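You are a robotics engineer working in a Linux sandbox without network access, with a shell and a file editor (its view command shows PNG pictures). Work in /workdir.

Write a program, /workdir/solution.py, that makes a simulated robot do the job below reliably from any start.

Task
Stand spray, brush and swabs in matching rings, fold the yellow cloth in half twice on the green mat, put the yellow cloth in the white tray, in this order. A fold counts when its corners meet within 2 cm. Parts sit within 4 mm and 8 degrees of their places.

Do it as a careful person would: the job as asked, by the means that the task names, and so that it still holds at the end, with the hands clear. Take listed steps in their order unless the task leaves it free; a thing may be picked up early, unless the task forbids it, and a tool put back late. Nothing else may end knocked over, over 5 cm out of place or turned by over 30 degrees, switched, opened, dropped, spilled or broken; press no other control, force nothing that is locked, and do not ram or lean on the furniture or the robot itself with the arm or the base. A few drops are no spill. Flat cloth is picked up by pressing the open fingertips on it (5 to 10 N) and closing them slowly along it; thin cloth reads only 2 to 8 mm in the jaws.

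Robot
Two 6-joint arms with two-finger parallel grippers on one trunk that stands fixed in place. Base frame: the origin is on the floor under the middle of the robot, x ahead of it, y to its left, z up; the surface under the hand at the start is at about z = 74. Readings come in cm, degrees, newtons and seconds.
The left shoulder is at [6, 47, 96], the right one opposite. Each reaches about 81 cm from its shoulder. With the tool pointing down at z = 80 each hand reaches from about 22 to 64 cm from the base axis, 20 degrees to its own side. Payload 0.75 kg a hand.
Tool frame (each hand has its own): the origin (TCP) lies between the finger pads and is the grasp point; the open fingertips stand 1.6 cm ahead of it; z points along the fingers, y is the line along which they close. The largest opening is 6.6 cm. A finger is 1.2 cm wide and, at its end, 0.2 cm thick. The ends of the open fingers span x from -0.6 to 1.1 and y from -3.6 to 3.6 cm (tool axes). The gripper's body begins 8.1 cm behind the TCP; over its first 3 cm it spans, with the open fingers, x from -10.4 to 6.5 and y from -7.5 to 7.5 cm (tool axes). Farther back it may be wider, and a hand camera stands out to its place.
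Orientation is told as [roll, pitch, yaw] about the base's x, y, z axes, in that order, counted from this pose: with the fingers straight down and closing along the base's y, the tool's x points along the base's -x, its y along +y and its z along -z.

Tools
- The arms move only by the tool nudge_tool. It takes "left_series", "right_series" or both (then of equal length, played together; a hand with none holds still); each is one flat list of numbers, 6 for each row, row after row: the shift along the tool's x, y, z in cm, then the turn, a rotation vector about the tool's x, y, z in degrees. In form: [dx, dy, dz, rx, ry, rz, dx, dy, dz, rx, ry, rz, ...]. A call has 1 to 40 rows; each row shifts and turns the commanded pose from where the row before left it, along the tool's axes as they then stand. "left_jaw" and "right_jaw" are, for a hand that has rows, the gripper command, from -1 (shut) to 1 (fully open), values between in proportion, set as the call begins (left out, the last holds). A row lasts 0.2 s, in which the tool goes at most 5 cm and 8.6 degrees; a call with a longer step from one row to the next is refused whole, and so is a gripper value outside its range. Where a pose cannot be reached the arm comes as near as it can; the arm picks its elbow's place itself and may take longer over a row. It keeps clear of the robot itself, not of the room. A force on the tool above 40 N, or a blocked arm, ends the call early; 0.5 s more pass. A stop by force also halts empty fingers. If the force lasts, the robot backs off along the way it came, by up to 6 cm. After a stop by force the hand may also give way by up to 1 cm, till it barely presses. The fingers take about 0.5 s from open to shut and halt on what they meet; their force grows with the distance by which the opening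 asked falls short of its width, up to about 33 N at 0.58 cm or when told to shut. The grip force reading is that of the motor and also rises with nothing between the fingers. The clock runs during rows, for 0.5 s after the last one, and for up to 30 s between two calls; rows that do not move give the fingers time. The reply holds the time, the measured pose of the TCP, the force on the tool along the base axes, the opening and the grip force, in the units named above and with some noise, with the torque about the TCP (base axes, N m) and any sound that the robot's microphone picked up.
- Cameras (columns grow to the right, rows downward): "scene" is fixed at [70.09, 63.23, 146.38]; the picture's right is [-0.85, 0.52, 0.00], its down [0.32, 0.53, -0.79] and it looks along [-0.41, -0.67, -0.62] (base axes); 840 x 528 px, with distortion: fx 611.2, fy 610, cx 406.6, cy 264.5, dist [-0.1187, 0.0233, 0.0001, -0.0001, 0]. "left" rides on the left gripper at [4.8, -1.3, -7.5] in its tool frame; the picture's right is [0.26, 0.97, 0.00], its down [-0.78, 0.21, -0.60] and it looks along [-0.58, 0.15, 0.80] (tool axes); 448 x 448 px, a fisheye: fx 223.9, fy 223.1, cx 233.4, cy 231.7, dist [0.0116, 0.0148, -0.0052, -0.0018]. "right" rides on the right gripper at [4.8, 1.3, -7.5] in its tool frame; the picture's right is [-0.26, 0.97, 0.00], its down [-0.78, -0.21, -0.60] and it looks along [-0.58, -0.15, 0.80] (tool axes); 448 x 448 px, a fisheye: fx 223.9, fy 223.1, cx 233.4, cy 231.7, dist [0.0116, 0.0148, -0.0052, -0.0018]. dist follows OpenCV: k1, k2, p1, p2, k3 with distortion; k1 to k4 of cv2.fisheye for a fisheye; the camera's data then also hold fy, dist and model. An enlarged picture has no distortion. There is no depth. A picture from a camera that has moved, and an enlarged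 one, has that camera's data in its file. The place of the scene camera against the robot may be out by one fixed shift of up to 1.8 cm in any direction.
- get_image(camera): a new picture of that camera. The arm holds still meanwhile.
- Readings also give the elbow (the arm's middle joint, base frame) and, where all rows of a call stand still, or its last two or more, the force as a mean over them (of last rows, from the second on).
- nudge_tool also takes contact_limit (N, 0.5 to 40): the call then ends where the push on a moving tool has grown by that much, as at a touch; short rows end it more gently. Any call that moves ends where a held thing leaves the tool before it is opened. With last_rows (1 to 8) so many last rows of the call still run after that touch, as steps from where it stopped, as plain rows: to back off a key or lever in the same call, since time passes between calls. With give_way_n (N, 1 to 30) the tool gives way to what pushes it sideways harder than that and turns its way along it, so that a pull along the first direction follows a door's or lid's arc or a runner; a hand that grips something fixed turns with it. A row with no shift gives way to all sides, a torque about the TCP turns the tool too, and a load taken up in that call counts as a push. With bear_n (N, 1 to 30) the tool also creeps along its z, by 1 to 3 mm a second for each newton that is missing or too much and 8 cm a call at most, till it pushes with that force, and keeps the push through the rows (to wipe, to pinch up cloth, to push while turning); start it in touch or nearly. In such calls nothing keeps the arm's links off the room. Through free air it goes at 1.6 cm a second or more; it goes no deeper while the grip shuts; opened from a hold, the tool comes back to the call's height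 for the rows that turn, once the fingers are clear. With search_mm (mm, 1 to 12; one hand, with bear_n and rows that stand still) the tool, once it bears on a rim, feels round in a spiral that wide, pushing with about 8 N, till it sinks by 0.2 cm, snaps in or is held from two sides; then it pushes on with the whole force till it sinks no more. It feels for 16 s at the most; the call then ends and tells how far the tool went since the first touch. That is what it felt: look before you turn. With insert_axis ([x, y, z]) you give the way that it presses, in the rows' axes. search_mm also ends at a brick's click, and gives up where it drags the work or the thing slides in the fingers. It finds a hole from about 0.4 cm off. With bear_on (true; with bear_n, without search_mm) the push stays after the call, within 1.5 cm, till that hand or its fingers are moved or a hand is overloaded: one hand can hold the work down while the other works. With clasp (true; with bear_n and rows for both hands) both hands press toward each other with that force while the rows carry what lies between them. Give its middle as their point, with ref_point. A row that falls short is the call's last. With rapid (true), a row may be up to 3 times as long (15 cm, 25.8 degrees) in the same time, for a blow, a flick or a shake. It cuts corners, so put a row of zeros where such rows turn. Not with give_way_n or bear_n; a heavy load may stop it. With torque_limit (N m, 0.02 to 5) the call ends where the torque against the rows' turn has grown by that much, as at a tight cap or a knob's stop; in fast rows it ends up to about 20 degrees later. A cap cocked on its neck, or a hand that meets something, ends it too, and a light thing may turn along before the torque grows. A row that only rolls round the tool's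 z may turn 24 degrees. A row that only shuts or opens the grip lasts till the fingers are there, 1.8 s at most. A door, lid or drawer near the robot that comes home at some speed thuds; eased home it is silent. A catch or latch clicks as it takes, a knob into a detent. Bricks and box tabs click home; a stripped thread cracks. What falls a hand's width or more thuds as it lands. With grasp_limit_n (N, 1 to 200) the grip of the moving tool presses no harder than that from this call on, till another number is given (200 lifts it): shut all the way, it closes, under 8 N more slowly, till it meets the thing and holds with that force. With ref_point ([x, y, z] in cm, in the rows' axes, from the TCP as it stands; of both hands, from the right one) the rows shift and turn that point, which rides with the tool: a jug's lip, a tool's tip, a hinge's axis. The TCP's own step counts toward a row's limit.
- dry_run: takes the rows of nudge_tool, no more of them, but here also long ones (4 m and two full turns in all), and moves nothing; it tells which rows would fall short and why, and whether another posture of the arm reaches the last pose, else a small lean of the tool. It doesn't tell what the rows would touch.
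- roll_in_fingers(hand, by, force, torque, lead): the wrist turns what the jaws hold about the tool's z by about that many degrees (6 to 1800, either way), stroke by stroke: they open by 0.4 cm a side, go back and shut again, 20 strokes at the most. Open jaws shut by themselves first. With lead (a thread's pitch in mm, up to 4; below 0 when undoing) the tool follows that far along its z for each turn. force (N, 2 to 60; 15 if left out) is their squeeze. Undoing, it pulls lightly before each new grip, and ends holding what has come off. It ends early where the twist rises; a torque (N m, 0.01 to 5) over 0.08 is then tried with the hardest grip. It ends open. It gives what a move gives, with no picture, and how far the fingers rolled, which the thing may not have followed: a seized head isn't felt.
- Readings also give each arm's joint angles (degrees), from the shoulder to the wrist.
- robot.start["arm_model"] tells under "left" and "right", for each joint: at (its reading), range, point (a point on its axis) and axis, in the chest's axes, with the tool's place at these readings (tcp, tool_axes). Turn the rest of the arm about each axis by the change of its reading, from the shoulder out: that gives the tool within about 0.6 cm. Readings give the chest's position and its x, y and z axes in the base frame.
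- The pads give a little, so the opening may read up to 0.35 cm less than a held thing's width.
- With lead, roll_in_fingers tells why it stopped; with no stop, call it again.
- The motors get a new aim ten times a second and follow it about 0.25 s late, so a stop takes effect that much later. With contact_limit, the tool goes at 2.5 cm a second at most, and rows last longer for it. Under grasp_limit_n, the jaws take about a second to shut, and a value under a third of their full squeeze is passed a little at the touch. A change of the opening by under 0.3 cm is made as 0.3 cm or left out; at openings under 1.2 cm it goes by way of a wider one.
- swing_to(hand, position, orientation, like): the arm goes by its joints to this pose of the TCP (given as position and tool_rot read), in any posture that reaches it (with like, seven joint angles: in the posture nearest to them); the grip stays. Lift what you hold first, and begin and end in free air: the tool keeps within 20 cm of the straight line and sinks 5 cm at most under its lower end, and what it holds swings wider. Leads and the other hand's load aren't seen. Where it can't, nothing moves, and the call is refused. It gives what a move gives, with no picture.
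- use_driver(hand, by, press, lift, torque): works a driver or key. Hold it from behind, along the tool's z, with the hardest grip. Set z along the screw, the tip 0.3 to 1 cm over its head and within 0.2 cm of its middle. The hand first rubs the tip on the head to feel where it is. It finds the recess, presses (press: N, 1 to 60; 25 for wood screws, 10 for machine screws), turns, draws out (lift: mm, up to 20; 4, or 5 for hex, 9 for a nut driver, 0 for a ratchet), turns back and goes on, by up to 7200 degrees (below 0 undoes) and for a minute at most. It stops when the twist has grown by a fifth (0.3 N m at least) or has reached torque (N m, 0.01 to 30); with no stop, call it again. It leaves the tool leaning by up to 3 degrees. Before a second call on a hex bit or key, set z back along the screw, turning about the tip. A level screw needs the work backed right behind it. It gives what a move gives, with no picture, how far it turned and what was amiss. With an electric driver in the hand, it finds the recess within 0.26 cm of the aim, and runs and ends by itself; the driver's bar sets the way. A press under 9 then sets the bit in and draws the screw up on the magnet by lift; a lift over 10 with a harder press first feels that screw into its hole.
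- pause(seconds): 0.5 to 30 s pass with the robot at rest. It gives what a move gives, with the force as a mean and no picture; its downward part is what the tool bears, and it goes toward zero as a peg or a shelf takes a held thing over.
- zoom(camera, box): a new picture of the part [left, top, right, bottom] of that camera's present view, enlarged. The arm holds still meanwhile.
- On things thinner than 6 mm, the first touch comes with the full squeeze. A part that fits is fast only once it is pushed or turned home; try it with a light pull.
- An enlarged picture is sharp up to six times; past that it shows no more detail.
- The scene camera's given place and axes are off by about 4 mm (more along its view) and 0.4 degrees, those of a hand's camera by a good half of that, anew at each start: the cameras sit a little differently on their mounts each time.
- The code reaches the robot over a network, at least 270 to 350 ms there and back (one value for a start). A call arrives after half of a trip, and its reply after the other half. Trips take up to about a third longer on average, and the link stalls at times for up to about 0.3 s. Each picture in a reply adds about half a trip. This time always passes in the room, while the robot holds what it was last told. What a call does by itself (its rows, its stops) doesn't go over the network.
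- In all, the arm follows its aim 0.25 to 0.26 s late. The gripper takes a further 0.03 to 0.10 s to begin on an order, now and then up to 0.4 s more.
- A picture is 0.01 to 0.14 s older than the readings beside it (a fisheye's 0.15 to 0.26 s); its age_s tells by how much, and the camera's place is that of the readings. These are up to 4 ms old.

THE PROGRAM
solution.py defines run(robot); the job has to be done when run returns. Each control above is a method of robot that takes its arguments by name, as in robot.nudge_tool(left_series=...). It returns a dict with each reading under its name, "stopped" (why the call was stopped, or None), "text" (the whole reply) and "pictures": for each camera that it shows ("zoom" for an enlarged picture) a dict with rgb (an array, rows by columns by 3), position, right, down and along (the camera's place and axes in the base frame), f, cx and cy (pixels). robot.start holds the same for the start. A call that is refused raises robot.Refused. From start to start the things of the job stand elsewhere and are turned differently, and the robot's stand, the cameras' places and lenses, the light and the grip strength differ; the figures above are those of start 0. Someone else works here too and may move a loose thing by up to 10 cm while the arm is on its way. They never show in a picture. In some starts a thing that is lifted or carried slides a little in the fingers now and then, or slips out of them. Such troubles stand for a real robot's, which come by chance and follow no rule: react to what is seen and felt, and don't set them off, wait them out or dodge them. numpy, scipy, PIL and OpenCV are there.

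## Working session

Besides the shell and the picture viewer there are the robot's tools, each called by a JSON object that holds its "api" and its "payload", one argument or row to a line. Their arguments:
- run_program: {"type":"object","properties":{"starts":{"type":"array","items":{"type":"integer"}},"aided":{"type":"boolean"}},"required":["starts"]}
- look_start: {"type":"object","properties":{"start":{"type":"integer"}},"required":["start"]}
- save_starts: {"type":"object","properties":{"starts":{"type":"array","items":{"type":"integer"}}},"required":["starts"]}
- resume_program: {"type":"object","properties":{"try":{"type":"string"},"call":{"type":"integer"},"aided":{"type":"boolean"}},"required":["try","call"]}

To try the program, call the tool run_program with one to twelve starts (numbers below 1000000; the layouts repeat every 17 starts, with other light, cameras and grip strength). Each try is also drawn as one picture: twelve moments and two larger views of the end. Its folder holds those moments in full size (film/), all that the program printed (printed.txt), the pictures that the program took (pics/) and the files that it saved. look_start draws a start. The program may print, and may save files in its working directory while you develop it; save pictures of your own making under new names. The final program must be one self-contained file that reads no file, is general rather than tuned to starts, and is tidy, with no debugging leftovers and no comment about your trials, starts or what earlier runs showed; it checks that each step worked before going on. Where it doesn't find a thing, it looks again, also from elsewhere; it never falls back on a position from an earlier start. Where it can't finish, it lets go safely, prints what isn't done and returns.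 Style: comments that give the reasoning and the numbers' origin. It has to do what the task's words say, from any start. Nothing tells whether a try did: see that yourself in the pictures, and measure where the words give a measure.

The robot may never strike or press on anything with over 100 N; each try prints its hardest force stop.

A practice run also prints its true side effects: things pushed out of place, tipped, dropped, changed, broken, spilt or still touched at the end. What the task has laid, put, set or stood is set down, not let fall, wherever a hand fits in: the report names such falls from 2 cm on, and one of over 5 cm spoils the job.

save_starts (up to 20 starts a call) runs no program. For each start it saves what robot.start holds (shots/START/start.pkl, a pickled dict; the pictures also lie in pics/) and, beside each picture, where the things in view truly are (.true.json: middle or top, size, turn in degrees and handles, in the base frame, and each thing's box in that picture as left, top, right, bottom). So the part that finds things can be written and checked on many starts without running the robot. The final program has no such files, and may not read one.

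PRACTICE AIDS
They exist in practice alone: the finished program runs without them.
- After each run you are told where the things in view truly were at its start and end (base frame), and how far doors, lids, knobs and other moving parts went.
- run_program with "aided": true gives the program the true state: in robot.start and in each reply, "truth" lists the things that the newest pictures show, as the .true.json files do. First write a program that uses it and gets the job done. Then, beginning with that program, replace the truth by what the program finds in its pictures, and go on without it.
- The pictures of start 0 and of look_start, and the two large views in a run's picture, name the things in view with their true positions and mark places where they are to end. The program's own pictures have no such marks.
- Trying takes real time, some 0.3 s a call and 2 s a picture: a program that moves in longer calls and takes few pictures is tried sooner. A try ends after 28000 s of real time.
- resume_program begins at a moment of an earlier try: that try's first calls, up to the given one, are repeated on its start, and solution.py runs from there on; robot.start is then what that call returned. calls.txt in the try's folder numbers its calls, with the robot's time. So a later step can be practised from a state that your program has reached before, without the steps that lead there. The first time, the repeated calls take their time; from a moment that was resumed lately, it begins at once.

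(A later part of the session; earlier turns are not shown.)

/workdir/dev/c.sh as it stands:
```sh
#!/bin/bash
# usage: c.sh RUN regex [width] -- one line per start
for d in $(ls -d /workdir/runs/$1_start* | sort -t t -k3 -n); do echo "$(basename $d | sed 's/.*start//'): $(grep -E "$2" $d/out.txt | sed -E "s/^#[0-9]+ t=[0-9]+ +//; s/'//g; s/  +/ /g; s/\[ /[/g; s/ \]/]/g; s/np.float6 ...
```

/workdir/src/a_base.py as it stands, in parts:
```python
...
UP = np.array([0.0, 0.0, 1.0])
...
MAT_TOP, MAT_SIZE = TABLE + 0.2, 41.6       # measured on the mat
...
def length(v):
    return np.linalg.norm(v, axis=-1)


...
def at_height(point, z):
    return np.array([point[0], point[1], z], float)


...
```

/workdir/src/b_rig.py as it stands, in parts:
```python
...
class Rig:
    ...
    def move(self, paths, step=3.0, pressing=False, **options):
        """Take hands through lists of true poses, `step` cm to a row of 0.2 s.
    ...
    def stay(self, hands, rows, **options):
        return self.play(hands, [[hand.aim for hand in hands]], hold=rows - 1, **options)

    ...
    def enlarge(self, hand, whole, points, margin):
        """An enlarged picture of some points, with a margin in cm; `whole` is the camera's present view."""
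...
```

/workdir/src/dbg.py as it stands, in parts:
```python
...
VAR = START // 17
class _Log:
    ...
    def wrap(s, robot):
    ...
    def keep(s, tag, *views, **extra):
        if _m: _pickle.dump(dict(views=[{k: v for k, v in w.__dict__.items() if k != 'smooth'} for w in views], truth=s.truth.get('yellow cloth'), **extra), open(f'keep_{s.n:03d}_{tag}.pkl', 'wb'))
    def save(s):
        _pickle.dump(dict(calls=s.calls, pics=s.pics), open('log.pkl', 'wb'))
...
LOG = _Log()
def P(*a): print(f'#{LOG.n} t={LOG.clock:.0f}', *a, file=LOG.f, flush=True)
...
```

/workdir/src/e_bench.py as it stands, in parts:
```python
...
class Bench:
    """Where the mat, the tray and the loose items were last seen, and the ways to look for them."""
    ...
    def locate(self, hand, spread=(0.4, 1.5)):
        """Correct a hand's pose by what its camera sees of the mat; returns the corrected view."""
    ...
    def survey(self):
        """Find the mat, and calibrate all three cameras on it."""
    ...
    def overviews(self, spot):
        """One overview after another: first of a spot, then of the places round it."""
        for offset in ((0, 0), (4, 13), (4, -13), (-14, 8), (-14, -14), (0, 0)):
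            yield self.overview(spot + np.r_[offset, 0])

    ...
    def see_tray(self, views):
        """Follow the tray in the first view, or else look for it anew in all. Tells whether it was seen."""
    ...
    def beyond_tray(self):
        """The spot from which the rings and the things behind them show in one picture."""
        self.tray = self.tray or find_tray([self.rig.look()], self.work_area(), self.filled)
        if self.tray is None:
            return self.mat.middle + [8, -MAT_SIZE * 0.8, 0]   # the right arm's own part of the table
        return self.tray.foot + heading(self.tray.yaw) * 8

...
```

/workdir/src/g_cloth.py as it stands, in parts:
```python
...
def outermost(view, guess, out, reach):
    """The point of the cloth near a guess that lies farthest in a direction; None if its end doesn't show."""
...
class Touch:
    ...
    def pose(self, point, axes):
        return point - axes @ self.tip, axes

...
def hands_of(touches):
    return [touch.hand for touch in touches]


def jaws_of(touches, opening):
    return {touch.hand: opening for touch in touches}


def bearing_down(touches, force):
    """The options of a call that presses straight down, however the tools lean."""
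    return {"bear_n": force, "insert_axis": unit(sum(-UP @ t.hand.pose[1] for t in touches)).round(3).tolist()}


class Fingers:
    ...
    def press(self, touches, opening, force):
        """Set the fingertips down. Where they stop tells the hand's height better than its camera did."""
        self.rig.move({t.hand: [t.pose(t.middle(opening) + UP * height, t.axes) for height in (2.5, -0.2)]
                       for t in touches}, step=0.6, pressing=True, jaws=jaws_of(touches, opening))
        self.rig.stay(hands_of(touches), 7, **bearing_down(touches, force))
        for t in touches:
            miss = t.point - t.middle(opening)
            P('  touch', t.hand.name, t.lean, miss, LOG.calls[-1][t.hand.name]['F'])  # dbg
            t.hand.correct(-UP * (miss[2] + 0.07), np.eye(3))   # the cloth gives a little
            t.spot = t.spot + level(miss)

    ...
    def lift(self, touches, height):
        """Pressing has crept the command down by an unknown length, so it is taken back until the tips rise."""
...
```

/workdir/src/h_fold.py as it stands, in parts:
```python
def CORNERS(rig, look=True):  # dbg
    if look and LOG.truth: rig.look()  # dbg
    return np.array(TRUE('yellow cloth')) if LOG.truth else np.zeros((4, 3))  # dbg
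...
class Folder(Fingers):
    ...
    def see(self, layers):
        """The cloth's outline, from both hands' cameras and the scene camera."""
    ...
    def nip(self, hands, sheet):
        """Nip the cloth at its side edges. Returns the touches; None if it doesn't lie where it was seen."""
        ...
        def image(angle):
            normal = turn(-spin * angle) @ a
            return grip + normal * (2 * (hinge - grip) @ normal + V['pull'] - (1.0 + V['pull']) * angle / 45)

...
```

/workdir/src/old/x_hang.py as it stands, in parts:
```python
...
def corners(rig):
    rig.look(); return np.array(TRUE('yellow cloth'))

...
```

```bash
cd /workdir; dev/c.sh 041 ' V |lips|DRAG1|HELD|  top|FOLD2|PINCHED|GRIPPED|DRAWN|TRAY|well|Trouble|Error|UNSEEN|rim None|text' 70 "s/ c0 .*//; s/ z .* max/ max/; s/lips . true//"
```

```text
1: V (0.6, .6) none (30, 1.6, 4)|text: stopped in row 2 (L hand): the held thing L the tool; the comman|text: stopped in row 2 (L hand): the held thing L the tool; the comman|text: stopped in row 2 (L hand): the held thing L the tool; the comman|text: stopped in row 2 (L hand): the held thing L the tool; the comman| [6.1 .3] w 14.3| [-1.8 -2.8] w 15.4|text: stopped in row 2 (L hand): the held thing L the tool; the comman|text: stopped in row 2 (L hand): the held thing L the tool; the comman|PINCHED 14 .35 d 2.9|HELD a [3 2.8 3.7] b [-1.9 1 1.2] max 4.5|top [.6 2.8] [.6 3.1] .35|top [-4.3 .5] [-2.8 1.8] .35|top [-.8 -.3] [1.9 -.4] .35|FOLD2 a [3.1 5 6.8] b [-1.9 -2.1 -2.6] max 7.3|top [-2.9 1.5] None 2.46|PINCHED 0 .16 d 1.8|GRIPPED a [3.2 5.1 6.5] b [-1.8 -1.9 -2.7] max 7.3|DRAWN a [3.4 8.8 22.2] b [-2.1 .7 2.4] max 23.9|TRAY a [3.4 11.2 28.8] b [-2.1 -.5 2.1] max 28.9|well [-2.18 11.98] top 77.9 tray moved [-.38 .08]|
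20: V (0.75, .75) none (20, 2.0, 4)| [-2.9 -.9] w 17.2| [-2.6 -.8] w 17.6|DRAG1 R -3.7| [-2.5 -2.7] w 17.2| [-6.9 -2.3] w 19.1|DRAG1 R 7.4| [-2.2 -1.4] w 13.4| [.7 -1.2] w 16.5|text: stopped in row 1 (L hand): the force on the tool passed its limi|text: None [stops so far: 1, the hardest at 40 N]|text: None [stops so far: 1, the hardest at 40 N]|text: None [stops so far: 1, the hardest at 40 N]|PINCHED 16 .42 d 2.9|text: None [stops so far: 1, the hardest at 40 N]|text: None [stops so far: 1, the hardest at 40 N]|HELD a [1.5 -7.1 -.3] b [-.2 -1.5 2.4] max 8.7|top [.5 -.9] [-1.5 1.6] .42|text: None [stops so far: 1, the hardest at 40 N]|top [.5 -.9] [-1 1.8] .3|text: None [stops so far: 1, the hardest at 40 N]|top [.6 -.9] [-1.1 2.2] .3|text: None [stops so far: 1, the hardest at 40 N]|text: None [stops so far: 1, the hardest at 40 N]|text: None [stops so far: 1, the hardest at 40 N]|FOLD2 a [1.5 -7 .1] b [-.2 -1.7 3] max 8.6|top [.7 -1] [-1 2.2] 2.51|text: None [stops so far: 1, the hardest at 40 N]|text: None [stops so far: 1, the hardest at 40 N]|text: None [stops so far: 1, the hardest at 40 N]|text: None [stops so far: 1, the hardest at 40 N]|text: None [stops so far: 1, the hardest at 40 N]|text: None [stops so far: 1, the hardest at 40 N]|text: None [stops so far: 1, the hardest at 40 N]|text: None [stops so far: 1, the hardest at 40 N]|text: None [stops so far: 1, the hardest at 40 N]|text: None [stops so far: 1, the hardest at 40 N]|text: None [stops so far: 1, the hardest at 40 N]|text: None [stops so far: 1, the hardest at 40 N]|text: None [stops so far: 1, the hardest at 40 N]|PINCHED 0 .19 d 2.1|GRIPPED a [1.5 -7.1 .5] b [-.8 -.7 3.2] max 8.6|text: None [stops so far: 1, the hardest at 40 N]|text: None [stops so far: 1, the hardest at 40 N]|DRAWN a [14.8 10.1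 24.1] b [-5.6 -8.8 -1.8] max 24.2|text: None [stops so far: 1, the hardest at 40 N]|text: None [stops so far: 1, the hardest at 40 N]|text: None [stops so far: 1, the hardest at 40 N]|TRAY a [15.2 13.5 24.6] b [-4.5 -7 .5] max 24.6|well [-.64 9.13] top 78.1 tray moved [-.04 .46]|text: None [stops so far: 1, the hardest at 40 N]|
45: V (0.9, .9) roll (12, 2.4, 5)| [-2.7 -.6] w 17.1| [-2.2 -.5] w 17.2|DRAG1 R -2.5| [-2.2 -2.1] w 14.9| [-4.8 -2.1] w 18.2|DRAG1 R 5.1| [-1.5 -1.7] w 16.0| [-1.7 -1.3] w 16.0|text: stopped in row 2 (L hand): the force on the tool passed its limi|text: None [stops so far: 1, the hardest at 40 N]|text: None [stops so far: 1, the hardest at 40 N]|text: None [stops so far: 1, the hardest at 40 N]|text: None [stops so far: 1, the hardest at 40 N]|text: None [stops so far: 1, the hardest at 40 N]|text: None [stops so far: 1, the hardest at 40 N]|text: None [stops so far: 1, the hardest at 40 N]|PINCHED 14 .24 d 3.3|text: None [stops so far: 1, the hardest at 40 N]|text: None [stops so far: 1, the hardest at 40 N]|HELD a [.5 .5 -0] b [-1.1 -1.2 2.3] max 3.5|top [.1 2.3] [-0 2.3] .24|text: None [stops so far: 1, the hardest at 40 N]|top [.8 -.2] [-.1 .1] .24|text: None [stops so far: 1, the hardest at 40 N]|top [.4 -.9] [-.1 .1] .24|text: None [stops so far: 1, the hardest at 40 N]|text: None [stops so far: 1, the hardest at 40 N]|text: None [stops so far: 1, the hardest at 40 N]|FOLD2 a [.5 .9 .8] b [-1.1 -4.5 -.8] max 4.6|top [-0 -0] [-0 .1] 2.52|text: None [stops so far: 1, the hardest at 40 N]|text: None [stops so far: 1, the hardest at 40 N]|text: None [stops so far: 1, the hardest at 40 N]|text: None [stops so far: 1, the hardest at 40 N]|text: None [stops so far: 1, the hardest at 40 N]|text: None [stops so far: 1, the hardest at 40 N]|text: None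 [stops so far: 1, the hardest at 40 N]|text: None [stops so far: 1, the hardest at 40 N]|text: None [stops so far: 1, the hardest at 40 N]|text: None [stops so far: 1, the hardest at 40 N]|text: None [stops so far: 1, the hardest at 40 N]|text: None [stops so far: 1, the hardest at 40 N]|text: None [stops so far: 1, the hardest at 40 N]|PINCHED 0 .24 d 2.3|GRIPPED a [.4 0 .6] b [-1.7 -5.2 -1.1] max 5.3|text: None [stops so far: 1, the hardest at 40 N]|text: None [stops so far: 1, the hardest at 40 N]|DRAWN a [13.2 11.9 12.2] b [.4 -2.4 1.6] max 14.3|text: None [stops so far: 1, the hardest at 40 N]|text: None [stops so far: 1, the hardest at 40 N]|text: None [stops so far: 1, the hardest at 40 N]|TRAY a [15.9 16.9 16] b [4.3 1 4.9] max 16.9|well [-.26 3.1] top 79.7 tray moved [-.65 -.28]|text: None [stops so far: 1, the hardest at 40 N]|
53: V (0.6, .6) roll (30, 1.6, 4)| [.3 -1.2] w 16.3| [1 -1.5] w 14.8|text: stopped in row 2 (L hand): the held thing L the tool; the comman|PINCHED 0 .23 d 2.8|HELD a [1.4 -.8 -.3] b [1.1 3.5 4.6] max 4.6|top [.1 .1] [-1.9 3.6] .23|top [.1 .1] [-1.8 3.3] .23|top [0 .1] [-1.9 3] .23|FOLD2 a [1.4 -.4 -.4] b [1.1 3 4.1] max 4.1|top [0 .1] [-1.9 3] 2.54|PINCHED 0 .0 d 1.8|PINCHED 0 .0 d 1.7|PINCHED 0 .0 d 1.8|PINCHED 0 .0 d 1.8| raise Trouble("the folded cloth could not be gripped")|<run_path>.Trouble: the folded cloth could not be gripped|
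74: V (1.05, 1.05) none (20, 2.0, 4)| [2.8 -2.6] w 16.9| [-2.1 -2.6] w 16.8|DRAG1 L -1.8| [.9 -2] w 15.3| [-2 -2.1] w 16.8|DRAG1 R -1.6| [1.6 -2.6] w 15.7| [-3.7 -2.6] w 17.6|DRAG1 R 3.6| [1.5 -2.2] w 15.8| [-.4 -1.5] w 16.2|text: stopped in row 2 (L hand): the held thing L the tool; the comman|text: stopped in row 1 (L hand): the force on the tool passed its limi|text: None [stops so far: 1, the hardest at 40 N]|text: None [stops so far: 1, the hardest at 40 N]|text: None [stops so far: 1, the hardest at 40 N]|text: None [stops so far: 1, the hardest at 40 N]|PINCHED -16 .23 d 3.1|text: None [stops so far: 1, the hardest at 40 N]|text: None [stops so far: 1, the hardest at 40 N]|HELD a [1.7 -1.7 .4] b [-.5 2.6 1.7] max 4.6|top [-3.2 3] [-3.3 2.9] .23|text: None [stops so far: 1, the hardest at 40 N]|top [-.5 .3] [.2 -.4] .23|text: None [stops so far: 1, the hardest at 40 N]|text: None [stops so far: 1, the hardest at 40 N]|text: None [stops so far: 1, the hardest at 40 N]|FOLD2 a [1.8 1.1 3] b [-.6 -.4 -1.9] max 3.5|top [-.4 .3] [.1 -.3] 2.54|text: None [stops so far: 1, the hardest at 40 N]|text: None [stops so far: 1, the hardest at 40 N]|text: None [stops so far: 1, the hardest at 40 N]|text: None [stops so far: 1, the hardest at 40 N]|text: None [stops so far: 1, the hardest at 40 N]|text: None [stops so far: 1, the hardest at 40 N]|text: None [stops so far: 1, the hardest at 40 N]|text: None [stops so far: 1, the hardest at 40 N]|text: None [stops so far: 1, the hardest at 40 N]|text: None [stops so far: 1, the hardest at 40 N]|text: None [stops so far: 1, the hardest at 40 N]|text: None [stops so far: 1, the hardest at 40 N]|text: None [stops so far: 1, the hardest at 40 N]|text: None [stops so far: 1, the hardest at 40 N]|PINCHED 0 .36 d 2.1|GRIPPED a [1.8 1.3 1.3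] b [-1.2 -.8 -2.7] max 5.2|text: None [stops so far: 1, the hardest at 40 N]|text: None [stops so far: 1, the hardest at 40 N]|DRAWN a [18.7 18.9 17] b [-3.3 -2.9 -4.7] max 20.1|text: None [stops so far: 1, the hardest at 40 N]|text: None [stops so far: 1, the hardest at 40 N]|text: None [stops so far: 1, the hardest at 40 N]|TRAY a [18.4 18.8 20.7] b [-2.8 -2.5 -4.1] max 21.1|well [-1.2 3.09] top 78.3 tray moved [.4 .25]|text: None [stops so far: 1, the hardest at 40 N]|
95: V (0.75, 1.6) none (12, 2.4, 5)| [-2.8 -1.1] w 16.9| [-2.8 -.9] w 17.4|DRAG1 R -3.0| [-2.4 -2.4] w 17.0| [-6.2 -2.1] w 18.8|DRAG1 R 6.6| [-1.5 -1.8] w 15.5| [.2 -1.5] w 16.1|PINCHED 12 .12 d 3.1|text: stopped in row 10 (R hand): the arm was blocked; the commanded p| [1.8 -1.6] w 7.2| [-.3 -1.5] w 15.6|text: stopped in row 6 (R hand): the arm was blocked; the commanded po|text: None [stops so far: 2]|rim None|text: stopped in row 4 (R hand): the arm was blocked; the commanded po| [.6 -2.1] w 12.8| [-.4 -1.4] w 15.8|text: stopped in row 3 (R hand): the arm was blocked; the commanded po|text: None [stops so far: 4]|rim None|text: stopped in row 7 (R hand): the arm was blocked; the commanded po| [.6 -2.1] w 12.8| [-.4 -1.4] w 15.8|text: stopped in row 4 (R hand): the arm was blocked; the commanded po|text: None [stops so far: 6]|rim None| raise Trouble("the folded cloth could not be gripped")|<run_path>.Trouble: the folded cloth could not be gripped|
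106: V (0.6, .6) roll (30, 1.6, 4)| [-1.2 -1.8] w 15.5| [-2.9 -1.6] w 17.3|DRAG1 R -3.0| [-.7 -3.2] w 15.5| [-6.3 -2.9] w 18.2|DRAG1 R 5.0| [-.3 -2.6] w 15.2| [-1.7 -2.3] w 16.3|text: stopped in row 2 (L hand): the held thing L the tool; the comman|PINCHED -12 .18 d 2.9|HELD a [1.4 -1.5 -1.2] b [-1.8 -.6 2.1] max 4.8|top [-.5 -.2] [-3.4 3.6] .18|FOLD2 a [1.5 -1.4 -1.3] b [-1.7 -.5 2.3] max 4.9|top [-.5 -.2] [-3.5 3.8] 2.49|PINCHED 0 .0 d 1.7|PINCHED 0 .0 d 1.7|PINCHED 0 .09 d 1.9|PINCHED 0 .15 d 1.7|GRIPPED a [0 -1.5 -1.7] b [-3.6 -.6 2.5] max 6.9|DRAWN a [19.3 18.4 16.4] b [-5.1 -2.3 1.6] max 21.5|TRAY a [21.8 18.9 16] b [-4.6 -2 2.3] max 22.3|well [.47 6.71] top 79.4 tray moved [.07 .02]|
134: V (0.75, .75) roll (20, 2.0, 4)| [-.1 -1] w 16.3| [.1 -.9] w 16.3|text: stopped in row 2 (L hand): the held thing L the tool; the comman|PINCHED -4 .22 d 3.0|HELD a [.9 -.2 .4] b [.1 1.3 2.6] max 2.7|top [-.5 2.6] [-.6 2.6] .22|top [1 -.8] [-.1 -0] .22|top [1 -.8] [-.1 -0] .22|FOLD2 a [.9 1.2 1.8] b [-0 -2 -.7] max 2.4|top [1 -.7] [-.1 -0] 2.52|PINCHED 0 .3 d 2.1|GRIPPED a [.9 1.3 1.7] b [-0 -2.1 -.7] max 2.7|DRAWN a [13.8 14.1 14.2] b [-2.6 -4.1 -2.5] max 15.8|TRAY a [14.3 16.1 15.8] b [-2 -3.9 -2.1] max 16.7|well [-.32 2.36] top 77.9 tray moved [.28 .16]|
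152: V (0.9, .9) none (12, 2.4, 5)|text: stopped in row 2 (L hand): the held thing L the tool; the comman| [-2.7 -.9] w 17.2| [-2.6 -.8] w 17.3|DRAG1 R -2.9| [-2.5 -2.2] w 17.3| [-6 -1.9] w 18.5|DRAG1 R 5.9| [-.5 -1.7] w 15.2| [-.2 -1.5] w 16.0|text: stopped in row 2 (L hand): the held thing L the tool; the comman|PINCHED 22 .68 d 3.1|HELD a [1.6 .2 1.5] b [-.4 .3 1.3] max 2.0|top [-.6 2.4] [-.7 2.3] .25|top [.2 -.7] [-.5 .5] .25|top [.2 -.7] [-.6 .5] .25|FOLD2 a [1.6 1 2.2] b [-.5 -2.3 -1.4] max 2.7|top [.1 -.4] [-.6 .5] 2.45|PINCHED 0 .25 d 2.6|GRIPPED a [1.5 .8 2] b [-1.7 -3.3 -1.8] max 3.4|DRAWN a [16.5 16.2 16.6] b [-3.6 -5 -2.9] max 18.1|TRAY a [16.1 16 18.1] b [-2 -3.5 -2.1] max 18.2|well [-.94 3.91] top 78.7 tray moved [.46 .26]|
162: V (0.6, .6) none (30, 1.6, 4)| [-2.4 .4] w 16.7| [.2 .4] w 16.3|text: stopped in row 1 (L hand): the force on the tool passed its limi|text: None [stops so far: 1, the hardest at 40 N]|text: None [stops so far: 1, the hardest at 40 N]|text: stopped in row 2 (L hand): the force on the tool passed its limi|text: None [stops so far: 2, the hardest at 40 N]|text: None [stops so far: 2, the hardest at 40 N]|text: None [stops so far: 2, the hardest at 40 N]|PINCHED 18 .22 d 3.2|text: None [stops so far: 2, the hardest at 40 N]|text: None [stops so far: 2, the hardest at 40 N]|HELD a [-.3 -1 -2.8] b [.2 -.2 3.5] max 4.5|top [-1 -.1] [-2.9 3.4] .19|text: None [stops so far: 2, the hardest at 40 N]|top [-.3 -.3] [-2.2 3.3] .19|text: None [stops so far: 2, the hardest at 40 N]|text: None [stops so far: 2, the hardest at 40 N]|text: None [stops so far: 2, the hardest at 40 N]|FOLD2 a [-.3 -.2 -2.1] b [.2 -.4 3.3] max 4.2|top [-.1 -.3] [-2.2 3.3] 2.5|text: None [stops so far: 2, the hardest at 40 N]|text: None [stops so far: 2, the hardest at 40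 N]|text: None [stops so far: 2, the hardest at 40 N]|text: None [stops so far: 2, the hardest at 40 N]|text: None [stops so far: 2, the hardest at 40 N]|text: None [stops so far: 2, the hardest at 40 N]|text: None [stops so far: 2, the hardest at 40 N]|text: None [stops so far: 2, the hardest at 40 N]|text: None [stops so far: 2, the hardest at 40 N]|text: None [stops so far: 2, the hardest at 40 N]|text: None [stops so far: 2, the hardest at 40 N]|text: None [stops so far: 2, the hardest at 40 N]|PINCHED 0 .24 d 1.6|GRIPPED a [-.4 -.4 -2.1] b [-.2 -.7 3.2] max 4.5|text: None [stops so far: 2, the hardest at 40 N]|text: None [stops so far: 2, the hardest at 40 N]|DRAWN a [17.8 17.3 16.9] b [-1.3 -1.7 2.2] max 19.0|text: None [stops so far: 2, the hardest at 40 N]|text: None [stops so far: 2, the hardest at 40 N]|text: None [stops so far: 2, the hardest at 40 N]|TRAY a [20.7 21.2 17.6] b [-1 -1.6 2.7] max 21.3|well [-.48 2.95] top 79.0 tray moved [.32 .35]|text: None [stops so far: 2, the hardest at 40 N]|
183: V (1.05, 1.05) roll (20, 2.0, 4)| [-.1 -2] w 16.1| [-1.7 -1.9] w 16.5|text: stopped in row 2 (L hand): the force on the tool passed its limi|text: None [stops so far: 1, the hardest at 40 N]|text: None [stops so far: 1, the hardest at 40 N]|text: None [stops so far: 1, the hardest at 40 N]|text: None [stops so far: 1, the hardest at 40 N]|text: None [stops so far: 1, the hardest at 40 N]|PINCHED 18 .22 d 2.9|text: None [stops so far: 1, the hardest at 40 N]|text: None [stops so far: 1, the hardest at 40 N]|HELD a [1.9 -1 .7] b [-1.6 .3 1.5] max 3.5|top [-1 3.2] [-1.2 3.2] .2|text: None [stops so far: 1, the hardest at 40 N]|top [.9 -1] [-1.9 1.7] .2|text: None [stops so far: 1, the hardest at 40 N]|top [.9 -1] [-1.9 1.7] .2|text: None [stops so far: 1, the hardest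 at 40 N]|text: None [stops so far: 1, the hardest at 40 N]|text: None [stops so far: 1, the hardest at 40 N]|FOLD2 a [1.9 .9 2.7] b [-1.7 -3.3 -2.7] max 3.8|top [-0 -.2] [-2 1.7] 2.49|text: None [stops so far: 1, the hardest at 40 N]|text: None [stops so far: 1, the hardest at 40 N]|text: None [stops so far: 1, the hardest at 40 N]|text: None [stops so far: 1, the hardest at 40 N]|text: None [stops so far: 1, the hardest at 40 N]|text: None [stops so far: 1, the hardest at 40 N]|text: None [stops so far: 1, the hardest at 40 N]|text: None [stops so far: 1, the hardest at 40 N]|text: None [stops so far: 1, the hardest at 40 N]|text: None [stops so far: 1, the hardest at 40 N]|text: None [stops so far: 1, the hardest at 40 N]|text: None [stops so far: 1, the hardest at 40 N]|text: None [stops so far: 1, the hardest at 40 N]|PINCHED 0 .17 d 2.1|GRIPPED a [1.9 1.2 3.2] b [-1.9 -3.6 -4.3] max 5.4|text: None [stops so far: 1, the hardest at 40 N]|text: None [stops so far: 1, the hardest at 40 N]|DRAWN a [2.4 5.5 24.8] b [-2.1 -.9 -1.8] max 25.4|text: None [stops so far: 1, the hardest at 40 N]|text: None [stops so far: 1, the hardest at 40 N]|text: None [stops so far: 1, the hardest at 40 N]|TRAY a [3.9 10.4 30.9] b [-2.2 -2.1 -1.4] max 30.9|well [-1.31 11.49] top 78.7 tray moved [-.11 .18]|text: None [stops so far: 1, the hardest at 40 N]|
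192: V (0.75, 1.6) roll (12, 2.4, 5)| [-2.7 -.8] w 16.9| [-2.7 -.8] w 17.5|DRAG1 R -3.4| [-2.4 -2.5] w 17.0| [-6.6 -2.1] w 19.0|DRAG1 R 7.1| [-2 -1.6] w 15.8| [-.4 -1.3] w 16.0|PINCHED 0 .24 d 2.8|HELD a [1.2 1.3 .5] b [-.5 -1.3 2.4] max 3.8|top [-.6 2.8] [-.8 2.8] .22|top [.1 -.2] [-0 -.2] .22|top [-.6 -.3] [-1.2 .3] .22|FOLD2 a [1.2 1.6 1.2] b [-.8 -4.4 -.4] max 4.7|top [0 .1] [-.1 0] 2.52|PINCHED 0 .26 d 2.4|GRIPPED a [1.2 1 .8] b [-1.2 -4.6 0] max 5.0|DRAWN a [12.9 12.4 12.9] b [-3.7 -6.5 -2.7] max 14.7|TRAY a [13.6 15.4 14.1] b [-2.4 -5.7 -1.6] max 16.5|well [-.74 2.64] top 77.9 tray moved [-.04 .02]|
```

```bash
cd /workdir; sed -i 's/if extra or reply\[.stopped.\]: P/extra = [l for l in extra if "stops so far" not in l]\n        if extra or reply["stopped"]: P/' src/dbg.py; for d in $(ls -d runs/041_start* | sort -t t -k3 -n); do echo "$(basename $d | sed 's/.*start//'): $(awk '/SEE 2/{exit} {print}' $d/out.txt | grep -E ' V |touch|NIP|LAID|stopped' | sed -E 's/^#[0-9]+ t=[0-9]+ +//; s/text: stopped in row [0-9]+ \((.).*hand\): the (.....).*/STOP\1\2/; s/touch (.)[a-z]+/\1/; s/ +/ /g; s/(none|roll).*//; s/0\././g' | tr '\n' '|')"; done
```

```text
1: V (.6, .6) |l 0 [ . -.09 -.27] [-5.1, 2.7, 12.2]|r 0 [.3 .29 .49] [-9.8, -9.8, 9.5]|STOPlheld |NIP [.0, .27]|l 0 [-.03 -.06 -.28] [-4.3, 3.2, 13.9]|STOPlheld |NIP [.0]|l 0 [-.14 .18 -.24] [-6.6, 4.5, 12.8]|r 0 [.45 .05 .49] [-7.7, -8.1, 8.7]|STOPlheld |NIP [.0, .24]|l 0 [ .01 .09 -.3 ] [-3.0, 3.3, 13.7]|STOPlheld |NIP [.0]|l 0 [ .03 .05 -.31] [-4.5, 2.6, 15.6]|r 0 [.52 .41 .45] [.0, -.1, 14.3]|NIP [.18, .67]|LAID [.18, .66]|
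20: V (.75, .75) |l 0 [.01 . .09] [-4.3, 4.9, 9.5]|r 0 [ .3 .07 -.19] [-3.6, -3.0, 14.5]|NIP [.23, .27]|LAID [.23, .27]|
45: V (.9, .9) |l 0 [ . .26 -.25] [-4.5, 1.1, 12.7]|r 0 [ .03 -.03 .22] [-4.1, -5.4, 12.2]|NIP [.18, .24]|LAID [.18, .24]|
53: V (.6, .6) |l 0 [-.07 -.11 -.4 ] [-7.1, 5.6, 14.4]|r 0 [ .03 .23 -.44] [-8.5, -5.2, 1.1]|NIP [.25, .32]|LAID [.25, .31]|
74: V (1.05, 1.05) |l 0 [ .01 -.33 .47] [-1.0, 5.2, 9.1]|r 0 [ .39 .36 -.04] [-1.4, -.6, 11.0]|NIP [.17, .2]|LAID [.2, .2]|
95: V (.75, 1.6) |l 0 [ .11 -.1 .12] [-2.1, 1.0, 1.8]|r 0 [ .16 -.02 -.06] [-2.3, -1.7, 12.4]|NIP [.22, .24]|LAID [.22, .22]|
106: V (.6, .6) |l 0 [.03 .01 .06] [-5.7, 5.0, 1.7]|r 0 [ .17 -. .01] [-6.1, -7.1, 1.2]|NIP [.27, .24]|LAID [.27, .24]|
134: V (.75, .75) |l 0 [-.07 .03 .36] [-6.5, 5.0, 11.0]|r 0 [ .01 .05 -.38] [-5.1, -4.4, 11.1]|NIP [.26, .22]|LAID [.26, .22]|
152: V (.9, .9) |l 0 [ . -.15 .15] [-4.7, 2.4, 11.1]|r 0 [.2 .05 .02] [-2.7, -2.7, 11.3]|STOPlheld |NIP [.0, .28]|l 0 [.14 .16 .13] [-6.2, 4.5, 1.8]|NIP [.19]|LAID [.19, .25]|
162: V (.6, .6) |l 0 [ .05 .08 -.24] [-3.8, 1.5, 1.7]|r 0 [-.1 -.06 -.2 ] [-4.7, -5.2, 9.4]|NIP [.19, .26]|LAID [.19, .26]|
183: V (1.05, 1.05) |l 0 [-.13 -.33 -.28] [-2.8, 2.5, 14.6]|r 0 [-.22 -.03 -.29] [-2.7, -3.2, 11.2]|NIP [.28, .22]|LAID [.28, .22]|
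192: V (.75, 1.6) |l 0 [.09 .06 .07] [-4.2, 3.5, 12.9]|r 0 [ .04 -.14 -.57] [-4.6, -2.6, 12.3]|NIP [.24, .19]|LAID [.24, .19]|
```

```bash
cd /workdir/src; cat > x_nip.py <<'E'
V = dict(bias=(0, 0), LR=0)
def run(robot):
    global NIP
    robot = LOG.wrap(robot)
    try:
        NIP = (4.45, 3.7, 5.2)[VAR % 3]
        P('V', NIP); bench = Bench(robot); bench.survey()
        any(bench.see_tray(views) for views in bench.overviews(bench.beyond_tray()))
        F = Folder(bench); rig = bench.rig
        B = (0.3, -0.1, 0.6, 0.1, -0.4, 0.45, 0.9, -0.25)
        for n in range(6):
            V['bias'] = B[(n + VAR // 3 * 2) % 8], B[(n + 1 + VAR // 3 * 2) % 8]
            sheet = F.see(1); C0 = CORNERS(rig, False)
            touches = F.nip(rig.hands, sheet)
            if touches is None: P('none'); continue
            for t in touches:
                hand = t.hand; side = [0, 3] if hand.side > 0 else [1, 2]
                v = bench.locate(hand); C = CORNERS(rig, False); LOG.keep('nipped_' + hand.name, v, point=t.point)
                seen = [outermost(v, sheet.corners[k] - sheet.normals[k][0] * 1.5, sum(sheet.normals[k]), 3.0) for k in side]
                e = None if seen[0] is None or seen[1] is None else round(length(seen[1] - t.point) - length(seen[0] - t.point), 1)
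                P('RES', n, hand.name[0], V['bias'][hand.side < 0], 'len %.1f' % length(C0[side[0]] - C0[side[1]]), 'gap', hand.opening, 'e', e, 'drawn', ((C - C0)[side] @ sheet.away).round(1), 'miss %.2f' % t.miss)
                if n == 0: LOG.image(rig.enlarge(hand, v, [t.point], 4).rgb, 'ridge')
            for t in touches: t.spot = at_height(t.point, MAT_TOP + 0.2)
            rig.move({t.hand: [t.pose(t.spot - UP * 0.2, t.axes)] for t in touches}, step=0.6, pressing=True)
            rig.stay(hands_of(touches), 6, **bearing_down(touches, 6))
            for o in np.arange(1.2, 6.1, 0.8): rig.stay(hands_of(touches), 1, jaws=jaws_of(touches, o), **bearing_down(touches, 6))
            F.lift(touches, 3)
    except Exception as e:
        import traceback; P('TROUBLE', traceback.format_exc()[-700:])
    finally:
        LOG.save()
E
sed -i "s/^            t.spot = t.spot + level(miss)/            t.spot = t.spot + level(miss); t.miss = miss @ t.out/" g_cloth.py; ./mk.sh b_rig.py c_mat.py d_solids.py e_bench.py f_items.py g_cloth.py h_fold.py x_nip.py
```

```text
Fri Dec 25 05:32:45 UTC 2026
```

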